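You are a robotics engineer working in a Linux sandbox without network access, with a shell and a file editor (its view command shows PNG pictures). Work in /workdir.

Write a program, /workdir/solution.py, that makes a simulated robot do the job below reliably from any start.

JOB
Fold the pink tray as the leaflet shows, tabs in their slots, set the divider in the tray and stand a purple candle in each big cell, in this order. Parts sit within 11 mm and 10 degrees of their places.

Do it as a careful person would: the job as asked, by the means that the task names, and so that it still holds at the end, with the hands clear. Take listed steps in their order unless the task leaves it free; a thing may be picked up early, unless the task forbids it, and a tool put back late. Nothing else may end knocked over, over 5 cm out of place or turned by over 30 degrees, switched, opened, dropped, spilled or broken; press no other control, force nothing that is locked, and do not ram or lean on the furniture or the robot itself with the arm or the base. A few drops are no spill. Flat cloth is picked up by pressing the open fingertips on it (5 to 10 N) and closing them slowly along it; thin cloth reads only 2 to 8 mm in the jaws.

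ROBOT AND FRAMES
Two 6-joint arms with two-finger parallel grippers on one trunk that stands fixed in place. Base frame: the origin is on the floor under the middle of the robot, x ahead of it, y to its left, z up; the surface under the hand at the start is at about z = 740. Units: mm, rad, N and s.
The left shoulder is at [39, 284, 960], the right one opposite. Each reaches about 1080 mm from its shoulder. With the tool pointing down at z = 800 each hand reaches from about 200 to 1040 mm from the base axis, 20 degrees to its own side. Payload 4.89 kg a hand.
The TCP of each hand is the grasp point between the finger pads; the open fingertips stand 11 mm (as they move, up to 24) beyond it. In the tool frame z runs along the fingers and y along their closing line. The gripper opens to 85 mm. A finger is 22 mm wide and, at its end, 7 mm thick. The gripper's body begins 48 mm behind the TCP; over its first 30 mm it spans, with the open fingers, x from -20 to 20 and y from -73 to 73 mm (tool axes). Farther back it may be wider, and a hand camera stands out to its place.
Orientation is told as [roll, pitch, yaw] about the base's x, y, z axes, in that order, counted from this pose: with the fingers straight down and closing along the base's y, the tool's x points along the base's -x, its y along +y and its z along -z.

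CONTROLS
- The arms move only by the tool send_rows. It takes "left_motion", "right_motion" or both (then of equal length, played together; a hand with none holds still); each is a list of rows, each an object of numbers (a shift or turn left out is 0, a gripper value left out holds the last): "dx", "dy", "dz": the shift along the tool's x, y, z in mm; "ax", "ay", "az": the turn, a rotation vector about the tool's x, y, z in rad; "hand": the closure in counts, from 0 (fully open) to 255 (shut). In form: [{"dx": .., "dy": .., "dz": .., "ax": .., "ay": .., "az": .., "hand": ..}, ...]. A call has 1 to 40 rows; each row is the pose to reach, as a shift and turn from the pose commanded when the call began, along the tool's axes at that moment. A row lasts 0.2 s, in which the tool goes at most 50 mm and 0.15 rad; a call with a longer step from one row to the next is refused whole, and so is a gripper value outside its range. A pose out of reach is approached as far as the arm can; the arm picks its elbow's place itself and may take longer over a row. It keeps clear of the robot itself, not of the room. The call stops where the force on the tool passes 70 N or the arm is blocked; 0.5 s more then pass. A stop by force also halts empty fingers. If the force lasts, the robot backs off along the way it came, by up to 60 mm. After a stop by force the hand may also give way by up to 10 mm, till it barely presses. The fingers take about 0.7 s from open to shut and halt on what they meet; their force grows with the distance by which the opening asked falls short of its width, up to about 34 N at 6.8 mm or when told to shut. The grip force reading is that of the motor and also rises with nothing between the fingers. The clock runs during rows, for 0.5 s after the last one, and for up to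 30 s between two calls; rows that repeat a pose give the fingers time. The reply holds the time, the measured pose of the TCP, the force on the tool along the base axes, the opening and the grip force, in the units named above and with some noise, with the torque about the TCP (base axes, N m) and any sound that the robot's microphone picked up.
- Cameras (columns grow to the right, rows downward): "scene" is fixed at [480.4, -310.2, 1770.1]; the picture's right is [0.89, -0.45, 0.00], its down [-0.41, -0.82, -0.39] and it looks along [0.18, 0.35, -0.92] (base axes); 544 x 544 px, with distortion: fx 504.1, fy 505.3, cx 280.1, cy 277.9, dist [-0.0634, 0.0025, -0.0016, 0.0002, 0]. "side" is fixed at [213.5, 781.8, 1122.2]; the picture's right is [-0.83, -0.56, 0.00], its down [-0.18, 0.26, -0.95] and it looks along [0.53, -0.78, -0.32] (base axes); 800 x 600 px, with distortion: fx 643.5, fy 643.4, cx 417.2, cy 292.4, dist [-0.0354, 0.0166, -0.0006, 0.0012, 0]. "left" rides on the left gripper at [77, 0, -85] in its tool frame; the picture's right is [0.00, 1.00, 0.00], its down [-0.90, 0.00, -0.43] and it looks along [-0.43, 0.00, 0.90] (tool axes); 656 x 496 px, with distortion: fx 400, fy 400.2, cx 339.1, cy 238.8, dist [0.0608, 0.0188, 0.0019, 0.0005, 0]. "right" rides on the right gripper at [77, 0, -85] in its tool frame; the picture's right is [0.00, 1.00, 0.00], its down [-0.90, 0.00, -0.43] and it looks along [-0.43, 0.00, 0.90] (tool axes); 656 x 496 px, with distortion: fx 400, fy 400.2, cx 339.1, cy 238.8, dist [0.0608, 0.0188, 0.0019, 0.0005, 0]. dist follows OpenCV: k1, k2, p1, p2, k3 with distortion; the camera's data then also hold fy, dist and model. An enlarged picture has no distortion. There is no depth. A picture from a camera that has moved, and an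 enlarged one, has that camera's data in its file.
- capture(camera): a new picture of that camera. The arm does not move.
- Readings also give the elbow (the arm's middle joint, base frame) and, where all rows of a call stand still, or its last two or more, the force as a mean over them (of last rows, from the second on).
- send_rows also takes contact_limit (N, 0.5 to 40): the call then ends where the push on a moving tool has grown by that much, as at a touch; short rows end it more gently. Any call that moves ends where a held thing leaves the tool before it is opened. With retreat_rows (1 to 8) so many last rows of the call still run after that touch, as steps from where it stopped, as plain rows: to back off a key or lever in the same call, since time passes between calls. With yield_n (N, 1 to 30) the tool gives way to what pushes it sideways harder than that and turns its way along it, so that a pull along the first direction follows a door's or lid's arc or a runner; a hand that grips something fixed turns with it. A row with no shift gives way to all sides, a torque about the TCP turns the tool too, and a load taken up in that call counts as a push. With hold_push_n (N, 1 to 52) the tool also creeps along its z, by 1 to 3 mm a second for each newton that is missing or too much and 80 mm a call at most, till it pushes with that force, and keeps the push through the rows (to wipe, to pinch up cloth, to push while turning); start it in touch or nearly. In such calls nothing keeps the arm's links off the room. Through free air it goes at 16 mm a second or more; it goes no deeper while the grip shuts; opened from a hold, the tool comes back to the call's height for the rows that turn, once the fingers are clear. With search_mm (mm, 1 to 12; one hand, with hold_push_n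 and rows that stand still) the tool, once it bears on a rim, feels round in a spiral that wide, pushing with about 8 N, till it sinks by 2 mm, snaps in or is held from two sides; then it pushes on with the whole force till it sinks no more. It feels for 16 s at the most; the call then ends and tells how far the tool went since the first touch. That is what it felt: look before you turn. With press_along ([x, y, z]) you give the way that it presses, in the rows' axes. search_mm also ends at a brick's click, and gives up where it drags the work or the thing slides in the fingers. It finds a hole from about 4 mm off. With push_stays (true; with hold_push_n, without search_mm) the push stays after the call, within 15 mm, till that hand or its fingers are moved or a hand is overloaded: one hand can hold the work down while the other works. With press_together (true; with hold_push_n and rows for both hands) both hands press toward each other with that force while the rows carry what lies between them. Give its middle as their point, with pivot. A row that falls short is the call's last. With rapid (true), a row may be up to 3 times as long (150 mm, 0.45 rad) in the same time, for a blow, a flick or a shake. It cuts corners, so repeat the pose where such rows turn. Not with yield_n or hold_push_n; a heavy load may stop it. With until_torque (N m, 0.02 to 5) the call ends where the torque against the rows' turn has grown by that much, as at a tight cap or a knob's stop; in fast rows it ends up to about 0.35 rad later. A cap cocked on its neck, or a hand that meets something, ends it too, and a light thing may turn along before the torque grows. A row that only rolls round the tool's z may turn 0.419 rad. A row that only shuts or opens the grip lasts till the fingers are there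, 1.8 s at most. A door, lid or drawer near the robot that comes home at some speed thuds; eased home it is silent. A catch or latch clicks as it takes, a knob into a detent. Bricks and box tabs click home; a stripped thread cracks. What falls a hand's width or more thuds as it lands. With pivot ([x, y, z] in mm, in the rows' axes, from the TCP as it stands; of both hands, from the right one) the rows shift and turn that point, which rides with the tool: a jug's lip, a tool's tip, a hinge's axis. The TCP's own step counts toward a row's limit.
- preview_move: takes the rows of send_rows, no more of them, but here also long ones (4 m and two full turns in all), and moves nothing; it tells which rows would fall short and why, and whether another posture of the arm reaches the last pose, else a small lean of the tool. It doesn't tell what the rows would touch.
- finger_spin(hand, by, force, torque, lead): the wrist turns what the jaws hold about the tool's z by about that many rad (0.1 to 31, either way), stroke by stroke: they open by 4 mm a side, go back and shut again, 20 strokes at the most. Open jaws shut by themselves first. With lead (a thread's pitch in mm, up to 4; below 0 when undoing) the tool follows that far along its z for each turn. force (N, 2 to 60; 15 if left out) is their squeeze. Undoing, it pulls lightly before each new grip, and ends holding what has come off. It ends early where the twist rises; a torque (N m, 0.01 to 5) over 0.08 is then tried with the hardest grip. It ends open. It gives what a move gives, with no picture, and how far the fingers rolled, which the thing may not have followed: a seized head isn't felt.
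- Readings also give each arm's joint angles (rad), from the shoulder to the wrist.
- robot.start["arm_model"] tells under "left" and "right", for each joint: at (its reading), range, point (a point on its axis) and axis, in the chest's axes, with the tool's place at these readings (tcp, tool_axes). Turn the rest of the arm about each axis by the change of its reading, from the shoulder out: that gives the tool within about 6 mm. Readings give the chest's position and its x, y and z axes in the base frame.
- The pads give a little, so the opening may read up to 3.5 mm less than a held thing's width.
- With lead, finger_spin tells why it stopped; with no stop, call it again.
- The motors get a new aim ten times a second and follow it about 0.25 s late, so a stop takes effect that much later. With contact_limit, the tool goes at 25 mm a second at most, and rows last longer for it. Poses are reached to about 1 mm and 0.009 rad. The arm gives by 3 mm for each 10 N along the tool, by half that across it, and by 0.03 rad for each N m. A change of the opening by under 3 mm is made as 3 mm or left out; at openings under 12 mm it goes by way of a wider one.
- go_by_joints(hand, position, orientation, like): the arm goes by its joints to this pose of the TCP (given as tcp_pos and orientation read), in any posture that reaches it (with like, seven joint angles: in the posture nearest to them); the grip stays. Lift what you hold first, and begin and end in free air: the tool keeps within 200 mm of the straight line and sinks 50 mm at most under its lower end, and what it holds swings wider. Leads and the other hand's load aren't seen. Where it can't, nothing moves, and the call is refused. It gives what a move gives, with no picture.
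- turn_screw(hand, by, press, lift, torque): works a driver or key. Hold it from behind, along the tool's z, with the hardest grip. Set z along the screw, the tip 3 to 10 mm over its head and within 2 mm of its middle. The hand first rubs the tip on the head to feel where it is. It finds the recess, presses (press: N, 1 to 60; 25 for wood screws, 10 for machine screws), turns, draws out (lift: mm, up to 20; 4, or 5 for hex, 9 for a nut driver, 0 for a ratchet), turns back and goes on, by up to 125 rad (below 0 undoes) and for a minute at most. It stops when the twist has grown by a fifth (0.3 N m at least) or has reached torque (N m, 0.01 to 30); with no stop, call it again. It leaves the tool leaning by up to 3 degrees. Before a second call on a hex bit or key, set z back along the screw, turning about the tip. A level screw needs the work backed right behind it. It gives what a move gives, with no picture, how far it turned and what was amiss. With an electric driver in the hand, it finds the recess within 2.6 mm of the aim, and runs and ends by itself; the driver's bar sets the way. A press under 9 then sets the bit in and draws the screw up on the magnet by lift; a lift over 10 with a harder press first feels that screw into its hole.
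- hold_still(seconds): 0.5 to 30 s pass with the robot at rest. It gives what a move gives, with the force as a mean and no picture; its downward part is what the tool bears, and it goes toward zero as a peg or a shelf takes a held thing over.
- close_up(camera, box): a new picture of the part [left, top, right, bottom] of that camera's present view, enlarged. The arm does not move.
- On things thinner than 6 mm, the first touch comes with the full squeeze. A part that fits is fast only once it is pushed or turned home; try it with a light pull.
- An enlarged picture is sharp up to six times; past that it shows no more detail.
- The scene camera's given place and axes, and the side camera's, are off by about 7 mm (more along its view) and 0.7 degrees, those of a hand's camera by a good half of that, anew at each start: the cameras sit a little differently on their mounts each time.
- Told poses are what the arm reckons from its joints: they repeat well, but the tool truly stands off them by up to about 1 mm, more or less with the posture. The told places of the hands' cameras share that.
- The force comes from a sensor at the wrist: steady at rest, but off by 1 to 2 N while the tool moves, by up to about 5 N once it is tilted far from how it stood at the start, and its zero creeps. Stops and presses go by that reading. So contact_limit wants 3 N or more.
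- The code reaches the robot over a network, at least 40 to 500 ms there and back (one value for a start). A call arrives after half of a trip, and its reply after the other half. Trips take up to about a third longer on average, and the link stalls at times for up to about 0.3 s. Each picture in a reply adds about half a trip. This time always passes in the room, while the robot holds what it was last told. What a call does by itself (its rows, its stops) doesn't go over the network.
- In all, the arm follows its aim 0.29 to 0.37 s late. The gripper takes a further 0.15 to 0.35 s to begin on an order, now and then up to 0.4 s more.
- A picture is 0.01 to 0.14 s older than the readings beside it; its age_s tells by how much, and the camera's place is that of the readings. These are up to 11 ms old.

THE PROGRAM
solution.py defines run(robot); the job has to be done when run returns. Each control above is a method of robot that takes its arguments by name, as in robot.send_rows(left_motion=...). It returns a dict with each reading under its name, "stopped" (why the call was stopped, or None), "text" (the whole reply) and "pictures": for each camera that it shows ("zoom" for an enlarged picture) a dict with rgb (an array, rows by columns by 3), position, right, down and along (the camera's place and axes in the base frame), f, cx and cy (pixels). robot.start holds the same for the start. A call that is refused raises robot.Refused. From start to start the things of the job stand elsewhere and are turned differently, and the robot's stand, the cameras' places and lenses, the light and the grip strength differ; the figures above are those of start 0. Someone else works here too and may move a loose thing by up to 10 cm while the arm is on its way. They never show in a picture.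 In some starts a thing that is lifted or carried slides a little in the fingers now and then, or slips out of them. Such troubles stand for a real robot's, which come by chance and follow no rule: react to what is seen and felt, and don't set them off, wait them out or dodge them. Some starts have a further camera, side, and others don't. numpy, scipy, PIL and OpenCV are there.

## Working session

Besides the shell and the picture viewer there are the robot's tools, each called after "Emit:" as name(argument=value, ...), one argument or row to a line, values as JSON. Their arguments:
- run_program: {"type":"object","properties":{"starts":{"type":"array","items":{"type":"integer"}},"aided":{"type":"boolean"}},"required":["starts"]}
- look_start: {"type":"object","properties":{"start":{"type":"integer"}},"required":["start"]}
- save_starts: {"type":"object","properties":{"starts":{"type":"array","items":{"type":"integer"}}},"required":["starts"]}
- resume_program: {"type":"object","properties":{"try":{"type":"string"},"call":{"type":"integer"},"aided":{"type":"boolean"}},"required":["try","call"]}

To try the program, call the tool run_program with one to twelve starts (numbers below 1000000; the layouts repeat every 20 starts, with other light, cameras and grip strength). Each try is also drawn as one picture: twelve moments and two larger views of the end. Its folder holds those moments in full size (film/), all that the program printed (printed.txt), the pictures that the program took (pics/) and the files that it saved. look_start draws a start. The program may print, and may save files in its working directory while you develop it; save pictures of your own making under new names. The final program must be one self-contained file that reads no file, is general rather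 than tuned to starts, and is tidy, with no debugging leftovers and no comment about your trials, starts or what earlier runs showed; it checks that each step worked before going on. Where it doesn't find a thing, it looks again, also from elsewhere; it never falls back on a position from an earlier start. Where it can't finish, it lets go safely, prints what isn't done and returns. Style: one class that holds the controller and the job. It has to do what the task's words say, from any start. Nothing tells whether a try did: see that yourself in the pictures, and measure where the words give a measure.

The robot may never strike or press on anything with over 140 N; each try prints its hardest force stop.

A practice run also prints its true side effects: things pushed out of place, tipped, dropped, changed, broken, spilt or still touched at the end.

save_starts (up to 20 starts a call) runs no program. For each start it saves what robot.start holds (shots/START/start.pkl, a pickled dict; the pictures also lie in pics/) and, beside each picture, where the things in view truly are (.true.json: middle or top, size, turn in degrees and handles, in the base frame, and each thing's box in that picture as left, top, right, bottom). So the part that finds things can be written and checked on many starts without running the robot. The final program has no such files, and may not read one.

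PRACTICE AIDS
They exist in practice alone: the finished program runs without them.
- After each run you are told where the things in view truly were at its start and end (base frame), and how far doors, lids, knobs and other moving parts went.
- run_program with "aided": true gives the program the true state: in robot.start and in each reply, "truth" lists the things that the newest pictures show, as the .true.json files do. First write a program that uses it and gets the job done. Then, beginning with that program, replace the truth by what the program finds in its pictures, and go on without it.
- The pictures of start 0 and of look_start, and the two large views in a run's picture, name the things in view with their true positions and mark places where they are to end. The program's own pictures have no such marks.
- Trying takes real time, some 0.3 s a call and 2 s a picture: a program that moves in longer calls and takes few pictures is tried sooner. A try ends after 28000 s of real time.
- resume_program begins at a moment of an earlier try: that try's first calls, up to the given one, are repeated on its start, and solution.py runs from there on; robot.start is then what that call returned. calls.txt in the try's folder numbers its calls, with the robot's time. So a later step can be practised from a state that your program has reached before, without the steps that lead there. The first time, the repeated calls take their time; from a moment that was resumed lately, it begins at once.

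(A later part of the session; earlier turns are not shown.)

View /tmp/sheet.png

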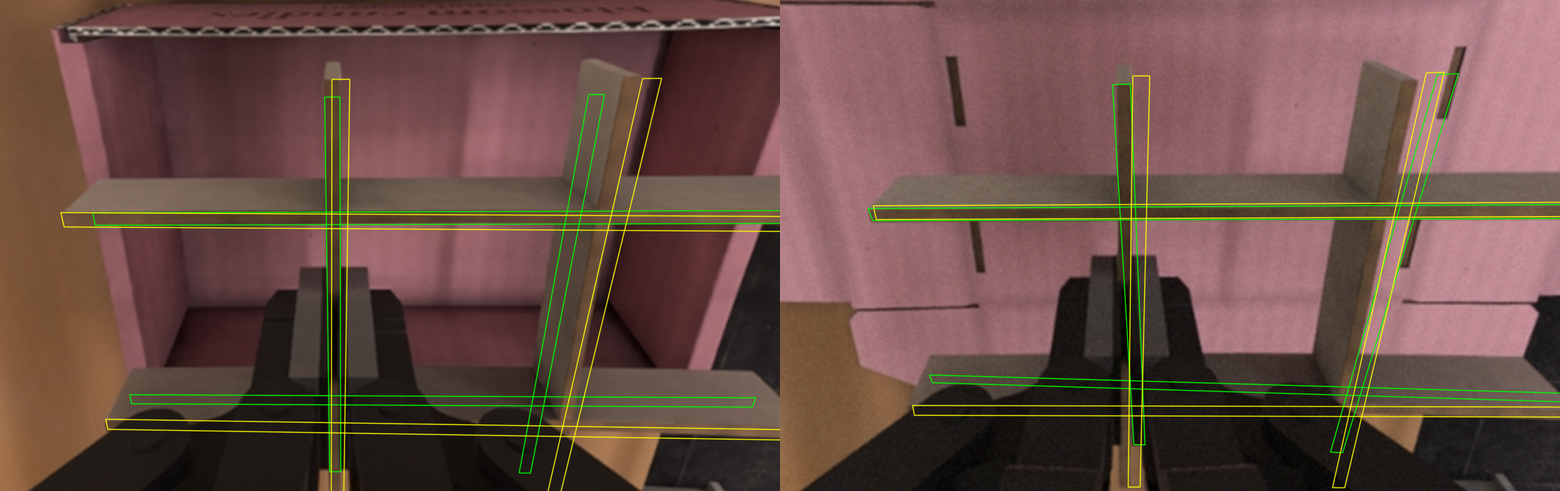

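```bash
cd /workdir; ls; wc -l src/* dev/*; cat dev/mk.sh; cat src/00_head.py src/10_geom.py
```

```text
__pycache__
dev
pics
runs
shots
solution.py
src
start0
    95 src/00_head.py
    83 src/10_geom.py
   154 src/15_move.py
   284 src/20_see.py
   150 src/30_prepare.py
   171 src/40_fold.py
   271 src/50_pack.py
    59 src/90_run.py
    92 dev/dbg.py
    22 dev/e1.py
    23 dev/e10.py
    25 dev/e11.py
    28 dev/e2.py
    31 dev/e3.py
    48 dev/e4.py
    21 dev/e5.py
     8 dev/e6.py
    19 dev/e7.py
     8 dev/e8.py
    26 dev/e9.py
     4 dev/ed.py
    43 dev/fold1.py
    24 dev/fold2.py
   118 dev/lib.py
     3 dev/mk.sh
    32 dev/off.py
    20 dev/rv.py
    16 dev/sheet.py
     3 dev/traypose.npy
    18 dev/vis.py
  1899 total
#!/bin/bash
cat /workdir/src/[0-9]*.py "$@" > /workdir/solution.py
python -m py_compile /workdir/solution.py
"""Folds the pink tray, sets the divider in it and stands a purple candle in each big cell.

Lengths are in mm, angles in rad, forces in N. The tray's own frame has u along its length,
v across it and z up from the table. The far end is +u, the left wall +v.
"""
import itertools
import re

import cv2
import numpy as np
from scipy import ndimage
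from scipy.optimize import least_squares
from scipy.spatial.transform import Rotation

DEG = np.pi / 180
UP = np.array([0.0, 0.0, 1.0])
TABLE = 740.0

# The robot.
SIDE = {'left': 1, 'right': -1}
HAND = {1: 'left', -1: 'right'}
TOOL_DOWN = np.diag([-1.0, 1.0, -1.0])
CAMERA_ON_TOOL = np.array([77.0, 0.0, -85.0])
CAMERA_PITCH = 25.5 * DEG
WRIST_BEHIND_TCP = 242.0
WRIST_OFFSET, WRIST_LINK, ARM_LENGTH = 133.0, 100.0, 817.0
OPEN = 85.2
OPENINGS = [0.0, 21.2, 42.3, 64.4, 75.0, OPEN]
COUNTS = [255, 192, 128, 64, 31, 0]
TIP_BEYOND_TCP = [24.0, 24.3, 22.2, 18.1, 15.0, 11.1]
FINGER_HALF_WIDTH = 11.0
FINGER_THICKNESS = 7.0
# Boxes (x, y and z ranges in the tool frame) round the gripper's body, the wrist and the camera.
HAND_BOXES = [((-20, 20), (-73, 73), (-78, -48)), ((-38, 38), (-45, 45), (-160, -78)),
              ((-55, 55), (-55, 55), (-300, -160)), ((50, 102), (-30, 30), (-115, -68))]
UPRIGHT_REACH = 890.0

# The card: hinge lines, panel lengths and the outline of an ear (along it, up the wall).
WALL_HINGE, WALL_HEIGHT = 56.0, 46.6
EAR_HINGE = 83.3
EAR = [(0, 1.5), (51.6, 1.5), (51.6, 29), (27.7, 42.5), (0, 44.5)]
END_HINGE, END_HEIGHT, END_TOP, END_INNER = 86.0, 46.7, 5.0, 44.6
# Where each fold's angle stands in the card's state [x, y, yaw, angles ...].
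WALL_AT = {1: 3, -1: 4}
EAR_AT = {(1, 1): 5, (1, -1): 6, (-1, 1): 7, (-1, -1): 8}
END_AT = {1: 9, -1: 10}
ROLL_AT = {1: 11, -1: 12}

# The way (u of the leading finger's back, z, opening) that rolls an end wall up and over, and
# the way that then turns its inner wall down between the closing fingers.
ROLL_OVER = [(176, 10, 0), (165, 20, 0), (152, 28, 0), (135, 36, 0), (120, 45, 0), (100, 55, 0), (86, 62, 0),
             (70, 64, 0), (70, 64, 25), (70, 64, 50), (60, 56, 50), (54, 48, 50), (50, 38, 50)]
TURN_DOWN = [(50, 36, 38), (51, 32, 30), (55, 27, 26), (60, 24, 21), (64.5, 21, 16.5), (68.5, 19, 12.5), (72.3, 18, 8.5)]
# Places (u, v) beside the flat card that fingers and cameras need while they fold it.
ELBOW_ROOM = [(u, v) for u, v in ((0, 150), (25, 140), (140, 110), (205, 25)) for u in (u, -u) for v in (v, -v)] + [(235, 0)]

# The finished tray, the divider and the board.
FLOOR, RIM = 2.0, 49.0
CELLS = (53.5, 0.0, -53.5)
DIVIDER_HALF = np.array([77.0, 52.3, 8.5])
STRIP_AT, STRIP_HALF = 25.6, 1.5
BOARD_HEIGHT = 13.0

# A candle, from its middle: the outline as (height, radius), its foot and the blossom's yellow heart.
CANDLE = [(-14.0, 18.7), (13.0, 19.5), (17.0, 17.5)]
CANDLE_WIDTH, CANDLE_FOOT, CANDLE_HEART = 39.0, 15.0, 17.0
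# The tool may be this far off a candle's axis and still stand it in its cell.
NEARLY_ALONG = 12 * DEG

# The map of the table, and the wood's colour as (ln R/G, ln B/G).
CELL = 2.0
MAP_X, MAP_Y = np.arange(300, 1040, CELL), np.arange(-620, 760, CELL)
WOOD = np.array([0.30, -0.35])


class TrayJob:
    """The controller of both arms, their cameras and the steps of the job."""

    def __init__(self, robot):
        self.robot = robot
        self.state = robot.start
        self.aim = {hand: self.pose(hand) for hand in SIDE}
        self.mount = {hand: np.zeros(6) for hand in SIDE}
        self.base = {hand: np.add(self.state['chest position'], self.state['arm_model'][hand]['point'][0]) for hand in SIDE}
        self.clicks = 0
        self.carrier = None
        self.card = np.zeros(13)
        self.slack = np.zeros(13)
        self.divider = None
        self.divider_offset = None
        self.candles = []
        self.room = None
        self.relief = None
        self.table_edge = None

    # ------------------------------------------------------------------ geometry

    @staticmethod
    def turn(vector):
        return Rotation.from_rotvec(vector).as_matrix()

    @staticmethod
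    def toward(heading):
        return np.array([np.cos(heading), np.sin(heading), 0.0])

    @staticmethod
    def wrap(angle, period=2 * np.pi):
        return (angle + period / 2) % period - period / 2

    @staticmethod
    def tip_length(opening):
        return np.interp(opening, OPENINGS, TIP_BEYOND_TCP)

    def gripper_boxes(self, opening):
        """Corners of boxes, in the tool frame, that enclose the fingers and their links."""
        tip, gap = self.tip_length(opening), opening / 2
        boxes = []
        for side in (1, -1):
            boxes.append([(x, side * y, z) for x in (-12, 12) for y in (gap - 1, gap + 9) for z in (tip - 40, tip + 1)])
            boxes.append([(x, side * y, z) for x in (-19, 19) for y, z in (
                (gap - 1, tip - 34), (gap + 14, tip - 30), (min(gap + 42, 73), -45), (0, -48))])
        return np.array(boxes, float)

    def card_faces(self, card):
        """The panels of the card in the given state."""
        faces = [[(u, v, 1) for u, v in ((-END_HINGE, -WALL_HINGE), (END_HINGE, -WALL_HINGE),
                                         (END_HINGE, WALL_HINGE), (-END_HINGE, WALL_HINGE))]]
        for side in (1, -1):
            c, s = np.cos(card[WALL_AT[side]]), np.sin(card[WALL_AT[side]])
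            panels = [[(-EAR_HINGE, 0, 0), (EAR_HINGE, 0, 0), (EAR_HINGE, WALL_HEIGHT, 0), (-EAR_HINGE, WALL_HEIGHT, 0)]]
            for end in (1, -1):
                fold = card[EAR_AT[side, end]]
                panels.append([(end * (EAR_HINGE + a * np.cos(fold)), up, a * np.sin(fold)) for a, up in EAR])
            faces += [[(u, side * (WALL_HINGE + up * c + (1 - inward) * s), 1 + up * s + inward * c) for u, up, inward in panel]
                      for panel in panels]
        for end in (1, -1):
            u, z, angle = END_HINGE + np.sin(card[END_AT[end]]), 1.0, card[END_AT[end]]
            for length, near, far in ((END_HEIGHT, 56, 56), (END_TOP, 55, 54), (END_INNER, 53.5, 50.5)):
                u2, z2 = u + length * np.cos(angle), z + length * np.sin(angle)
                faces.append([(end * u, -near, z), (end * u, near, z), (end * u2, far, z2), (end * u2, -far, z2)])
                u, z, angle = u2, z2, angle + card[ROLL_AT[end]]
        axes, origin = self.turn(card[2] * UP), np.array([card[0], card[1], TABLE])
        return [origin + np.array(face) @ axes.T for face in faces]

    # The pose of a loose thing is [x, y, z, yaw, tilt about x, tilt about y].

    def axes_of(self, thing):
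        return self.turn([thing[4], thing[5], 0]) @ self.turn(thing[3] * UP)

    def as_pose(self, middle, axes):
        tilt = self.tilt_onto(axes[:, 2])
        along = self.turn(-tilt) @ axes[:, 0]
        return np.r_[middle, np.arctan2(along[1], along[0]), tilt[:2]]

    @staticmethod
    def tilt_onto(axis):
        """The rotation vector that takes the upright onto the axis."""
        tilt = np.cross(UP, axis)
        return tilt * np.arccos(np.clip(axis[2], -1, 1)) / max(np.linalg.norm(tilt), 1e-9)

    def candle_faces(self, candle):
        around = np.linspace(0, 2 * np.pi, 20, endpoint=False)
        rings = [candle[:3] + np.c_[radius * np.cos(around), radius * np.sin(around), np.full(20, height)] @ self.axes_of(candle).T
                 for height, radius in CANDLE]
        return [rings[0], rings[-1]] + [np.array([a[k - 1], a[k], b[k], b[k - 1]])
                                        for a, b in zip(rings, rings[1:]) for k in range(20)]

    def divider_faces(self, divider):
        """The eight sides, then the four top edges, of the divider's strips."""
        sides, tops = [], []
        for way, at in itertools.product((0, 1), (STRIP_AT, -STRIP_AT)):
            half, top, order = DIVIDER_HALF[way], DIVIDER_HALF[2], [way, 1 - way, 2]
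            for b in (at - STRIP_HALF, at + STRIP_HALF):
                sides.append(np.array([(-half, b, -top), (half, b, -top), (half, b, top), (-half, b, top)])[:, order])
            tops.append(np.array([(a * half, at + b * STRIP_HALF, top)
                                  for a, b in ((-1, -1), (1, -1), (1, 1), (-1, 1))])[:, order])
        return divider[:3] + np.array(sides + tops) @ self.axes_of(divider).T
```

```bash
cd /workdir; cat src/15_move.py src/20_see.py
```

```text
    # ------------------------------------------------------------------ motion
    # A waypoint is (TCP position, tool axes, opening or None, mm per row on the way there).

    def pose(self, hand):
        axes = Rotation.from_euler('xyz', self.state[hand + '_orientation']).as_matrix() @ TOOL_DOWN
        return np.array(self.state[hand + '_tcp_pos'], float), axes

    def opening(self, hand):
        return self.state[hand + '_grip_width']

    def force(self, hand):
        return np.array(self.state[hand + '_contact_force'], float)

    def attitude(self, heading, lean=0.0):
        """Tool axes with the camera on the side `heading` and the wrist leaning toward that side."""
        return self.turn(lean * np.cross(UP, self.toward(heading))) @ self.turn((heading + np.pi) * UP) @ TOOL_DOWN

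    def bearing(self, hand, position):
        arm = position - self.base[hand]
        return np.arctan2(arm[1], arm[0])

    def arm_heading(self, hand, wrist):
        """Where the arm's plane points with the wrist at that place. The camera cannot turn to that side."""
        radius = max(np.linalg.norm((wrist - self.base[hand])[:2]), WRIST_OFFSET)
        return self.bearing(hand, wrist) + SIDE[hand] * np.arcsin(WRIST_OFFSET / radius)

    def lean_and_heading(self, hand, position, axes):
        """A pose's lean as a rotation vector, and its heading counted on from the arm's."""
        lean = self.tilt_onto(-axes[:, 2])
        camera_side = self.turn(-lean) @ axes[:, 0]
        dead = self.arm_heading(hand, position - WRIST_BEHIND_TCP * axes[:, 2])
        return lean, dead + (np.arctan2(camera_side[1], camera_side[0]) - dead) % (2 * np.pi)

    def in_reach(self, hand, position, axes):
        """Whether the arm's length and the wrist's turn allow the pose."""
        wrist = position - WRIST_BEHIND_TCP * axes[:, 2]
        across = self.toward(self.arm_heading(hand, wrist) + np.pi / 2)
        link = np.cross(axes[:, 2], across)
        link /= np.linalg.norm(link)
        arm = wrist - WRIST_LINK * link - self.base[hand]
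        return np.linalg.norm(arm - across * (arm @ across)) < ARM_LENGTH - 10 and axes[:, 0] @ link < np.cos(12 * DEG)

    def interpolate(self, hand, waypoints, stride=1):
        """One (position, axes, opening) for each row on the way through the waypoints."""
        position, axes = self.aim[hand]
        poses = []
        for target, target_axes, opening, pace in waypoints:
            lean, heading = self.lean_and_heading(hand, position, axes)
            target_lean, target_heading = self.lean_and_heading(hand, target, target_axes)
            roll = target_heading - heading
            if abs(self.wrap(roll)) < 10 * DEG:
                roll = self.wrap(roll)
            count = int(max(np.linalg.norm(target - position) / pace,
                            (abs(roll) + np.linalg.norm(target_lean - lean)) / 0.14) / stride) + 1
            for t in np.arange(1, count + 1) / count:
                poses.append((position + t * (target - position),
                              self.turn(lean + t * (target_lean - lean)) @ self.attitude(heading + t * roll), opening))
            position, axes = target, target_axes
        return poses

    def rows(self, hand, poses):
        origin, frame = self.aim[hand]
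        rows = []
        for position, axes, opening in poses:
            values = np.r_[(position - origin) @ frame, Rotation.from_matrix(frame.T @ axes).as_rotvec()]
            rows.append(dict(zip(('dx', 'dy', 'dz', 'ax', 'ay', 'az'), map(float, values))))
            if opening is not None:
                rows[-1]['hand'] = float(np.interp(opening, OPENINGS, COUNTS))
        return rows

    def move(self, paths, **options):
        """Takes each hand through its waypoints. Returns why the robot ended early, or None."""
        poses = {hand: self.interpolate(hand, waypoints) for hand, waypoints in paths.items()}
        length, done = max(map(len, poses.values())), 0
        while done < length:
            part = {hand: [path[min(k, len(path) - 1)] for k in range(done, min(done + 40, length))]
                    for hand, path in poses.items()}
            self.state = self.robot.send_rows(**{hand + '_motion': self.rows(hand, part[hand]) for hand in part}, **options)
            self.clicks += self.state['text'].count('click')
            reason = self.state['stopped'] or ('a pose was out of reach' if 'out of reach' in self.state['text'] else None)
            if not reason:
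                self.aim.update({hand: part[hand][-1][:2] for hand in part})
                done += 40
                continue
            meant, self.aim = self.aim, {hand: self.pose(hand) for hand in SIDE}
            row = re.search(r'row (\d+).*left the tool', reason)
            if self.carrier and 'left the tool' in reason:
                self.carrier = None
                raise RuntimeError('it slipped out of the fingers')
            if options or not row:
                return reason
            # Card that springs off the fingers stops both arms; the rest of the way and the other's press go on.
            for hand in SIDE:
                later = poses.get(hand, [meant[hand] + (None,)])
                later = later[min(done + int(row[1]), len(later) - 1):]
                poses[hand] = self.interpolate(hand, [later[0] + (25,)]) + later[1:]
            length, done = max(map(len, poses.values())), 0
        return None

    def go(self, hand, *waypoints, rest=0):
        """Like move, for one hand, where ending early is a fault. Rests for some rows at the end."""
        self.go_both({hand: list(waypoints) + [waypoints[-1]] * rest})

    def go_both(self, paths):
        reason = self.move(paths)
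        if reason:
            raise RuntimeError(reason)

    def can_reach(self, hand, *waypoints):
        poses = self.interpolate(hand, [(position, axes, None, 40) for position, axes, _, _ in waypoints], stride=5)
        return 'fall short' not in self.robot.preview_move(**{hand + '_motion': self.rows(hand, poses)})['text']

    def rise(self, hand, height, opening=None, pace=25):
        """Takes the hand straight up till its fingertips are that high over the table."""
        position, axes = self.aim[hand]
        missing = TABLE + height - position[2] - self.tip_length(0) * axes[2, 2]
        if missing > 1:
            self.move({hand: [(position + missing * UP, axes, opening, pace)]})

    def viewpoint(self, target, heading, distance, slant=CAMERA_PITCH, opening=OPEN):
        """The waypoint from which the hand's camera looks at the target, that far from straight down."""
        axes = self.attitude(heading, slant - CAMERA_PITCH)
        eye = target + distance * (np.sin(slant) * self.toward(heading) + np.cos(slant) * UP)
        return eye - axes @ CAMERA_ON_TOOL, axes, opening, 45

    def look(self, hand, waypoint):
        self.go(hand, waypoint, rest=1)
        return self.capture(hand)

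    def look_around(self, hand, target, distance, ahead=0.0):
        """Three pictures of the target: from both sides, as far round as the arm reaches, and from the front."""
        behind = self.bearing(hand, target) + np.pi
        for swing, slant in ((85 * DEG, CAMERA_PITCH), (55 * DEG, 35 * DEG), (35 * DEG, 45 * DEG)):
            headings = behind + SIDE[hand] * swing * np.array([-1, 0, 1])
            posts = [self.viewpoint(target - ahead * self.toward(heading), heading, distance, slant) for heading in headings]
            if self.can_reach(hand, *posts):
                return [self.look(hand, post) for post in posts]
        raise RuntimeError('it is out of reach')

    def park(self, hand, busy_y):
        """Takes the hand out of the way of the other one, which will work at busy_y."""
        side = SIDE[hand]
        self.rise(hand, 120)
        y = side * np.clip(side * busy_y + 380, 300, 660)
        self.go(hand, (np.array([430, y, TABLE + 280]), self.attitude(np.pi), OPEN, 45))

    def on_card(self, u, v, z=0.0):
        return np.r_[self.card[:2], TABLE] + self.turn(self.card[2] * UP) @ [u, v, z]

    def tip_at(self, u, v, z, heading, opening=0.0, lean=0.0, pace=40):
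        """The waypoint that has the point between the fingertips at (u, v, z) of the tray."""
        axes = self.attitude(self.card[2] + heading, lean)
        return self.on_card(u, v, z) - self.tip_length(opening) * axes[:, 2], axes, opening, pace

    # ------------------------------------------------------------------ pictures

    def capture(self, camera):
        return self.prepare(camera, self.robot.capture(camera=camera)['pictures'][camera])

    def prepare(self, camera, picture):
        """A picture with its colour classes; the hand's own fingers are left out."""
        view = {key: picture[key] for key in ('f', 'fy', 'cx', 'cy', 'dist')}
        view.update(camera=camera, position=np.array(picture['position'], float),
                    axes=np.array([picture['right'], picture['down'], picture['along']], float).T)
        rgb = cv2.GaussianBlur(picture['rgb'].astype(np.float32), (0, 0), 0.8) + 2
        tint = np.log(rgb[..., [0, 2]] / rgb[..., [1]]) - WOOD.astype(np.float32)
        hidden = np.uint8(rgb.max(axis=2) < 30)
        position, axes = self.pose(camera)
        for box in self.gripper_boxes(self.opening(camera)):
            cv2.fillConvexPoly(hidden, cv2.convexHull(np.int32(self.project(view, position + box @ axes.T))), 1)
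        seen = cv2.dilate(hidden, np.ones((7, 7))) == 0
        woody = seen & (np.abs(tint).max(axis=2) < 0.17)
        if woody.mean() > 0.05:
            tint -= np.median(tint[woody], axis=0)
        red, blue = tint[..., 0], tint[..., 1]
        view['wood'] = seen & (np.abs(red) < 0.16) & (np.abs(blue) < 0.2)
        view['pink'] = seen & (np.abs(red - 0.2) < 0.3) & (np.abs(blue - 0.39) < 0.16)
        view['yellow'] = seen & (blue < -0.3) & (red < 0.15)
        view['not wood'] = np.where(seen, np.clip((blue - 0.04) / 0.3, 0, 1), np.nan).astype(np.float32)
        foreign = cv2.morphologyEx(np.uint8((red < -0.14) & (blue > 0.15) | (blue > 0.6)), cv2.MORPH_OPEN, np.ones((5, 5)))
        view['card'] = np.where(foreign, np.nan, view['not wood'])
        view['not pink'] = 1 - view['card']
        view['purple'] = np.where(seen, np.clip((blue - 0.48) / 0.22, 0, 1) * (red > -0.2), np.nan).astype(np.float32)
        return view

    def eye(self, view, mount=None):
        """The camera's place and axes, corrected for how it sits on its mount."""
        mount = self.mount[view['camera']] if mount is None else mount
        return view['position'] + view['axes'] @ mount[:3], view['axes'] @ self.turn(mount[3:])

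    def project(self, view, points, mount=None):
        position, axes = self.eye(view, mount)
        local = (points - position) @ axes
        depth = np.maximum(local[..., 2], 1.0)
        x, y = np.clip(local[..., 0] / depth, -1.4, 1.4), np.clip(local[..., 1] / depth, -1.4, 1.4)
        k1, k2, p1, p2, k3 = view['dist']
        r2 = x * x + y * y
        gain = 1 + r2 * (k1 + r2 * (k2 + r2 * k3))
        return np.stack([view['cx'] + view['f'] * (x * gain + 2 * p1 * x * y + p2 * (r2 + 2 * x * x)),
                         view['cy'] + view['fy'] * (y * gain + 2 * p2 * x * y + p1 * (r2 + 2 * y * y))], axis=-1)

    @staticmethod
    def sample(image, pixels):
        """The image at the given pixels, NaN outside it."""
        values = ndimage.map_coordinates(np.asarray(image, np.float32), [pixels[..., 1].ravel(), pixels[..., 0].ravel()],
                                         order=1, cval=np.nan)
        return values.reshape(pixels.shape[:-1])

    def from_above(self, view, image, height):
        """The image laid onto the map, at a height over the table."""
        x, y = np.meshgrid(MAP_X, MAP_Y, indexing='ij')
        return self.sample(image, self.project(view, np.dstack([x, y, np.full_like(x, TABLE + height)])))

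    def paint(self, view, faces, cover=()):
        """The pixels that the faces fill, less those of the covering faces."""
        mask = np.zeros(view['wood'].shape, np.uint8)
        for value, group in ((255, faces), (0, cover)):
            for face in group:
                cv2.fillPoly(mask, [np.int32(np.round(16 * self.project(view, face)))], value, shift=4)
        return mask.astype(np.float32) / 255

    def step_along(self, image, pixels, normals, reach):
        """How far along each normal the image steps from high to low: NaN where it doesn't, inf where hidden."""
        offsets = np.arange(-reach - 3, reach + 3.1, 0.5)
        profile = self.sample(image, pixels[:, None] + offsets[None, :, None] * normals[:, None])
        windows = np.lib.stride_tricks.sliding_window_view(profile, 13, axis=1)
        kernel = np.array([1, 2, 3, 4, 4, 3, 0, -3, -4, -4, -3, -2, -1]) / 17
        step, offsets = windows @ kernel, offsets[6:-6]
        hidden = np.isnan(step[:, len(offsets) // 2])
        step = np.nan_to_num(step)
        best = np.clip(np.argmax(step * (1 - 0.3 * np.abs(offsets) / (reach + 6)), axis=1), 1, len(offsets) - 2)
        before, peak, after = (step[np.arange(len(step)), best + k] for k in (-1, 0, 1))
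        found = offsets[best] + np.clip(0.25 * (before - after) / np.minimum(before - 2 * peak + after, -1e-6), -1, 1)
        return np.where(peak > 0.3, found, np.where(hidden, np.inf, np.nan))

    def fit(self, views, shape, image, start, spread, reaches=(14, 7, 3, 3), covering=0, calibrate=False):
        """Fits a shape's outline to the edges in the pictures.

        shape(values) gives its faces, of which the last `covering` only hide the others. Values with
        a spread are free; with `calibrate`, the last six are the camera's mount. Returns the values
        and the share of the outline that lies on an edge.
        """
        start, spread = np.array(start, float), np.array(spread, float)
        values, free, share = start.copy(), spread > 0, 0.0
        faces = shape(start)
        drawn = len(faces) - covering
        first, blend = 0, []
        for face in faces[:drawn]:
            for i in range(len(face)):
                j = (i + 1) % len(face)
                count = int(np.linalg.norm(face[j] - face[i]) / 4) + 1
                blend += [(first + i, first + j, (k + 0.5) / count) for k in range(count)]
            first += len(face)
        a, b, t = (np.array(column) for column in zip(*blend))

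        def outline(values):
            corners = np.concatenate(shape(values))
            return corners[a] + (corners[b] - corners[a]) * t[:, None]

        def misfit(steps):
            trial = start.copy()
            trial[free] += steps * spread[free]
            points, mount = outline(trial), trial[-6:] if calibrate else None
            gaps = [((self.project(view, points[index], mount) - target) * normal).sum(axis=1)
                    for view, index, target, normal in matches]
            return np.concatenate(gaps + [steps])

        for reach in reaches:
            matches, visible = [], 0
            faces, points = shape(values), outline(values)
            for view in views:
                mask = cv2.GaussianBlur(self.paint(view, faces[:drawn], faces[drawn:]), (0, 0), 1.2)
                pixels = self.project(view, points)
                slope = np.stack([self.sample(mask, pixels - d) - self.sample(mask, pixels + d) for d in np.eye(2)], axis=1)
                strength = np.linalg.norm(slope, axis=1)
                index = np.flatnonzero((strength > 0.42) & (np.abs(self.sample(mask, pixels) - 0.55) < 0.3))
                normal = slope[index] / strength[index, None]
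                offset = self.step_along(view[image], pixels[index], normal, reach)
                found = np.isfinite(offset)
                visible += np.sum(~np.isinf(offset))
                matches.append((view, index[found], pixels[index[found]] + offset[found, None] * normal[found], normal[found]))
            if sum(len(match[1]) for match in matches) < 12:
                return values, 0.0
            result = least_squares(misfit, ((values - start)[free] / spread[free]), loss='cauchy',
                                   f_scale=max(0.7, reach / 4), max_nfev=12)
            values[free] = start[free] + result.x * spread[free]
            if calibrate:
                self.mount[views[0]['camera']] = values[-6:].copy()
            share = np.sum(np.abs(result.fun[:-free.sum()]) < reach / 2) / (visible + 10)
        return values, share

    def best_match(self, evidence, template, yaws):
        """Where on the map, and at which yaw, the template matches the evidence best."""
        best = (-np.inf, None)
        for yaw in yaws:
            score = cv2.filter2D(np.float32(evidence), -1, np.float32(template(yaw)), borderType=cv2.BORDER_CONSTANT)
            i, j = np.unravel_index(np.argmax(score), score.shape)
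            if score[i, j] > best[0]:
                best = (score[i, j], np.array([MAP_X[i], MAP_Y[j], yaw]))
        return best[1]

    @staticmethod
    def stencil(polygons, half):
        """Polygons about the origin, drawn on a square piece of the map."""
        image = np.zeros((2 * half + 1, 2 * half + 1), np.uint8)
        for polygon in polygons:
            cv2.fillPoly(image, [np.int32(np.round(16 * (polygon[:, 1::-1] / CELL + half)))], 1, shift=4)
        return image

    # ------------------------------------------------------------------ finding the things

    def search_card(self, views):
        """The card's rough place anywhere on the map, folded as far as it is known to be."""
        flat = not self.card[3:].any()
        views = views if flat else views[:1]
        evidence = sum(np.nan_to_num(self.from_above(view, 1.0 * view['pink'] - view['wood'], 1)) for view in views)
        eye = self.eye(views[0])[0]

        def template(yaw):
            faces = self.card_faces(np.r_[self.card[:2], yaw, self.card[3:]])
            shadows = [eye + (face - eye) * (eye[2] - TABLE - 1) / (eye[2] - face[:, 2:]) for face in faces]
            inside = self.stencil([shadow[:, :2] - self.card[:2] for shadow in shadows], 115)
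            return 2.0 * inside - cv2.dilate(inside, np.ones((15, 15)))

        yaws = np.arange(-90, 90, 5) * DEG if flat else self.card[2] + np.arange(-60, 61, 5) * DEG
        return self.best_match(np.clip(evidence, -1, 1), template, yaws)

    def search_divider(self, view):
        """The divider's rough place and yaw in one picture, from the thin lines that its strips make."""
        image = self.from_above(view, view['not wood'], BOARD_HEIGHT + 2 * DIVIDER_HALF[2])
        known = cv2.erode(np.uint8(np.isfinite(image)), np.ones((7, 7)))
        image = np.nan_to_num(image)
        tops = cv2.morphologyEx(image, cv2.MORPH_BLACKHAT, np.ones((5, 5)))
        sides = cv2.morphologyEx(image, cv2.MORPH_TOPHAT, np.ones((7, 7)))

        def template(yaw):
            lines = np.float32(self.stencil(self.divider_faces(np.array([0, 0, 0, yaw, 0, 0]))[8:], 55))
            return cv2.GaussianBlur(lines, (0, 0), 1.2) - cv2.GaussianBlur(lines, (0, 0), 6)

        return self.best_match(known * np.clip(tops + 0.5 * sides, 0, 0.5), template, np.arange(-90, 90, 3) * DEG)

    def find_divider(self, views):
        """The divider's pose and how well it agrees with the pictures."""
        fits = []
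        for view in views:
            x, y, yaw = self.search_divider(view)
            eye = self.eye(view)[0]
            seen = np.array([x, y, TABLE + BOARD_HEIGHT + 2 * DIVIDER_HALF[2]])
            for sunk in (0, BOARD_HEIGHT / 2, BOARD_HEIGHT):
                top = seen + (seen - eye) * sunk / (eye[2] - seen[2])
                fits.append(self.fit_divider(views, np.r_[top - DIVIDER_HALF[2] * UP, yaw, 0, 0]))
        return max(fits, key=lambda fit: fit[1])

    def fit_divider(self, views, guess, spread=(10, 10, 4, 0.1, 0.1, 0.1), reaches=(8, 5, 3, 3)):
        return self.fit(views, self.divider_faces, 'not wood', guess, spread, reaches, covering=4)

    def fit_card(self, views):
        """Refines the card's pose and the angles of its bent folds. Returns how well it fits."""
        reaches = (14, 7, 3, 3) if self.mount[views[0]['camera']].any() else (14, 10, 8)
        self.card, share = self.fit(views, self.card_faces, 'card', self.card, np.r_[15, 15, 0.1, self.slack[3:]], reaches)
        return share

    def find_card(self, views):
        self.card[:3] = self.search_card(views)
        return self.fit_card(views)

    def track_card(self, views):
        """Follows the card from where it was last, and searches for it if it isn't there."""
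        before = self.card.copy()
        share = self.fit_card(views)
        if share < 0.7:
            nearby, self.card = self.card, before
            other = self.find_card(views)
            if other > share:
                return other
            self.card = nearby
        return share

    def read_folds(self, views, joints, choices):
        """Sets the joints to those of the choices that explain the pictures best; the first wins a tie."""
        scores = []
        for angles in choices:
            self.card[joints] = np.array(angles) * DEG
            scores.append(sum(np.sum(self.paint(view, self.card_faces(self.card)) * (1.0 * view['pink'] - view['wood']))
                              for view in views))
        scores[0] += 150
        self.card[joints] = np.array(choices[np.argmax(scores)]) * DEG
        self.slack[joints] = (5 if np.argmax(scores) == 0 else 10) * DEG * self.card[joints].any()

    def search_candles(self, views):
        """The rough middles of the candles: the places that the pictures agree to be purple."""
        height = BOARD_HEIGHT + CANDLE_FOOT - 2
        layers = np.array([self.from_above(view, view['purple'], height) for view in views])
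        purple = np.uint8(np.nansum(layers, axis=0) > 0.45 * np.isfinite(layers).sum(axis=0))
        depth = CELL * ndimage.distance_transform_edt(cv2.morphologyEx(purple, cv2.MORPH_CLOSE, np.ones((5, 5))))
        depth, middles = cv2.GaussianBlur(depth, (0, 0), 1.5) * (self.relief < RIM + 10), []
        while depth.max() > 7:
            i, j = np.unravel_index(np.argmax(depth), depth.shape)
            middles.append(np.array([MAP_X[i], MAP_Y[j], TABLE + height]))
            cv2.circle(depth, (int(j), int(i)), int(33 / CELL), 0, -1)
        return middles

    def heart_seen(self, view, middle):
        """The pixel of the yellow heart of the candle at that place, or None."""
        pixels = np.argwhere(view['yellow'])[:, ::-1]
        size = view['f'] * 24 / np.linalg.norm(middle - self.eye(view)[0])
        pixels = pixels[np.linalg.norm(pixels - self.project(view, middle), axis=1) < size]
        return pixels.mean(axis=0) if len(pixels) > 0.004 * size ** 2 else None

    def heart_doubt(self, views, candle):
        """How much the yellow in the pictures speaks against that pose, from 0 to 1."""
        axis, doubts = self.axes_of(candle)[:, 2], []
        for view in views:
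            sight = self.eye(view)[0] - candle[:3]
            facing, pixel = axis @ sight / np.linalg.norm(sight), self.heart_seen(view, candle[:3])
            if pixel is None:
                doubts.append(facing / 0.35)
            else:
                off = np.linalg.norm(self.project(view, candle[:3] + CANDLE_HEART * axis) - pixel) * np.linalg.norm(sight) / view['f']
                doubts.append(max(off / 12, -facing / 0.2))
        return np.mean(np.clip(doubts, 0, 1))

    def fit_candle(self, views, guess, spread=(6, 6, 6, 0, 0.3, 0.3), reaches=(12, 6, 3, 3)):
        candle, share = self.fit(views, self.candle_faces, 'purple', guess, spread, reaches)
        return candle, share - self.heart_doubt(views, candle)

    def find_candle(self, views, middle):
        """The pose of the candle near that place, standing, leaning or lying, and how well it fits."""
        middle = self.fit_candle(views, np.r_[middle, 0, 0, 0], (10, 10, 10, 0, 0, 0), (25, 15))[0][:3]
        tilts = [(0, 0)] + list(itertools.product((30, 60, 90, 125, 165), range(0, 360, 20)))
        guesses = [np.r_[middle, 0, tilt * DEG * self.toward((heading + 90) * DEG)[:2]] for tilt, heading in tilts]

        def mismatch(guess):
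            masks = [(self.paint(view, self.candle_faces(guess)), np.nan_to_num(view['purple'], nan=0.5)) for view in views]
            return self.heart_doubt(views, guess) - 4 * np.mean([np.sum(mask * purple) / mask.sum() for mask, purple in masks])

        return max((self.fit_candle(views, guess) for guess in sorted(guesses, key=mismatch)[:5]), key=lambda fit: fit[1])
```

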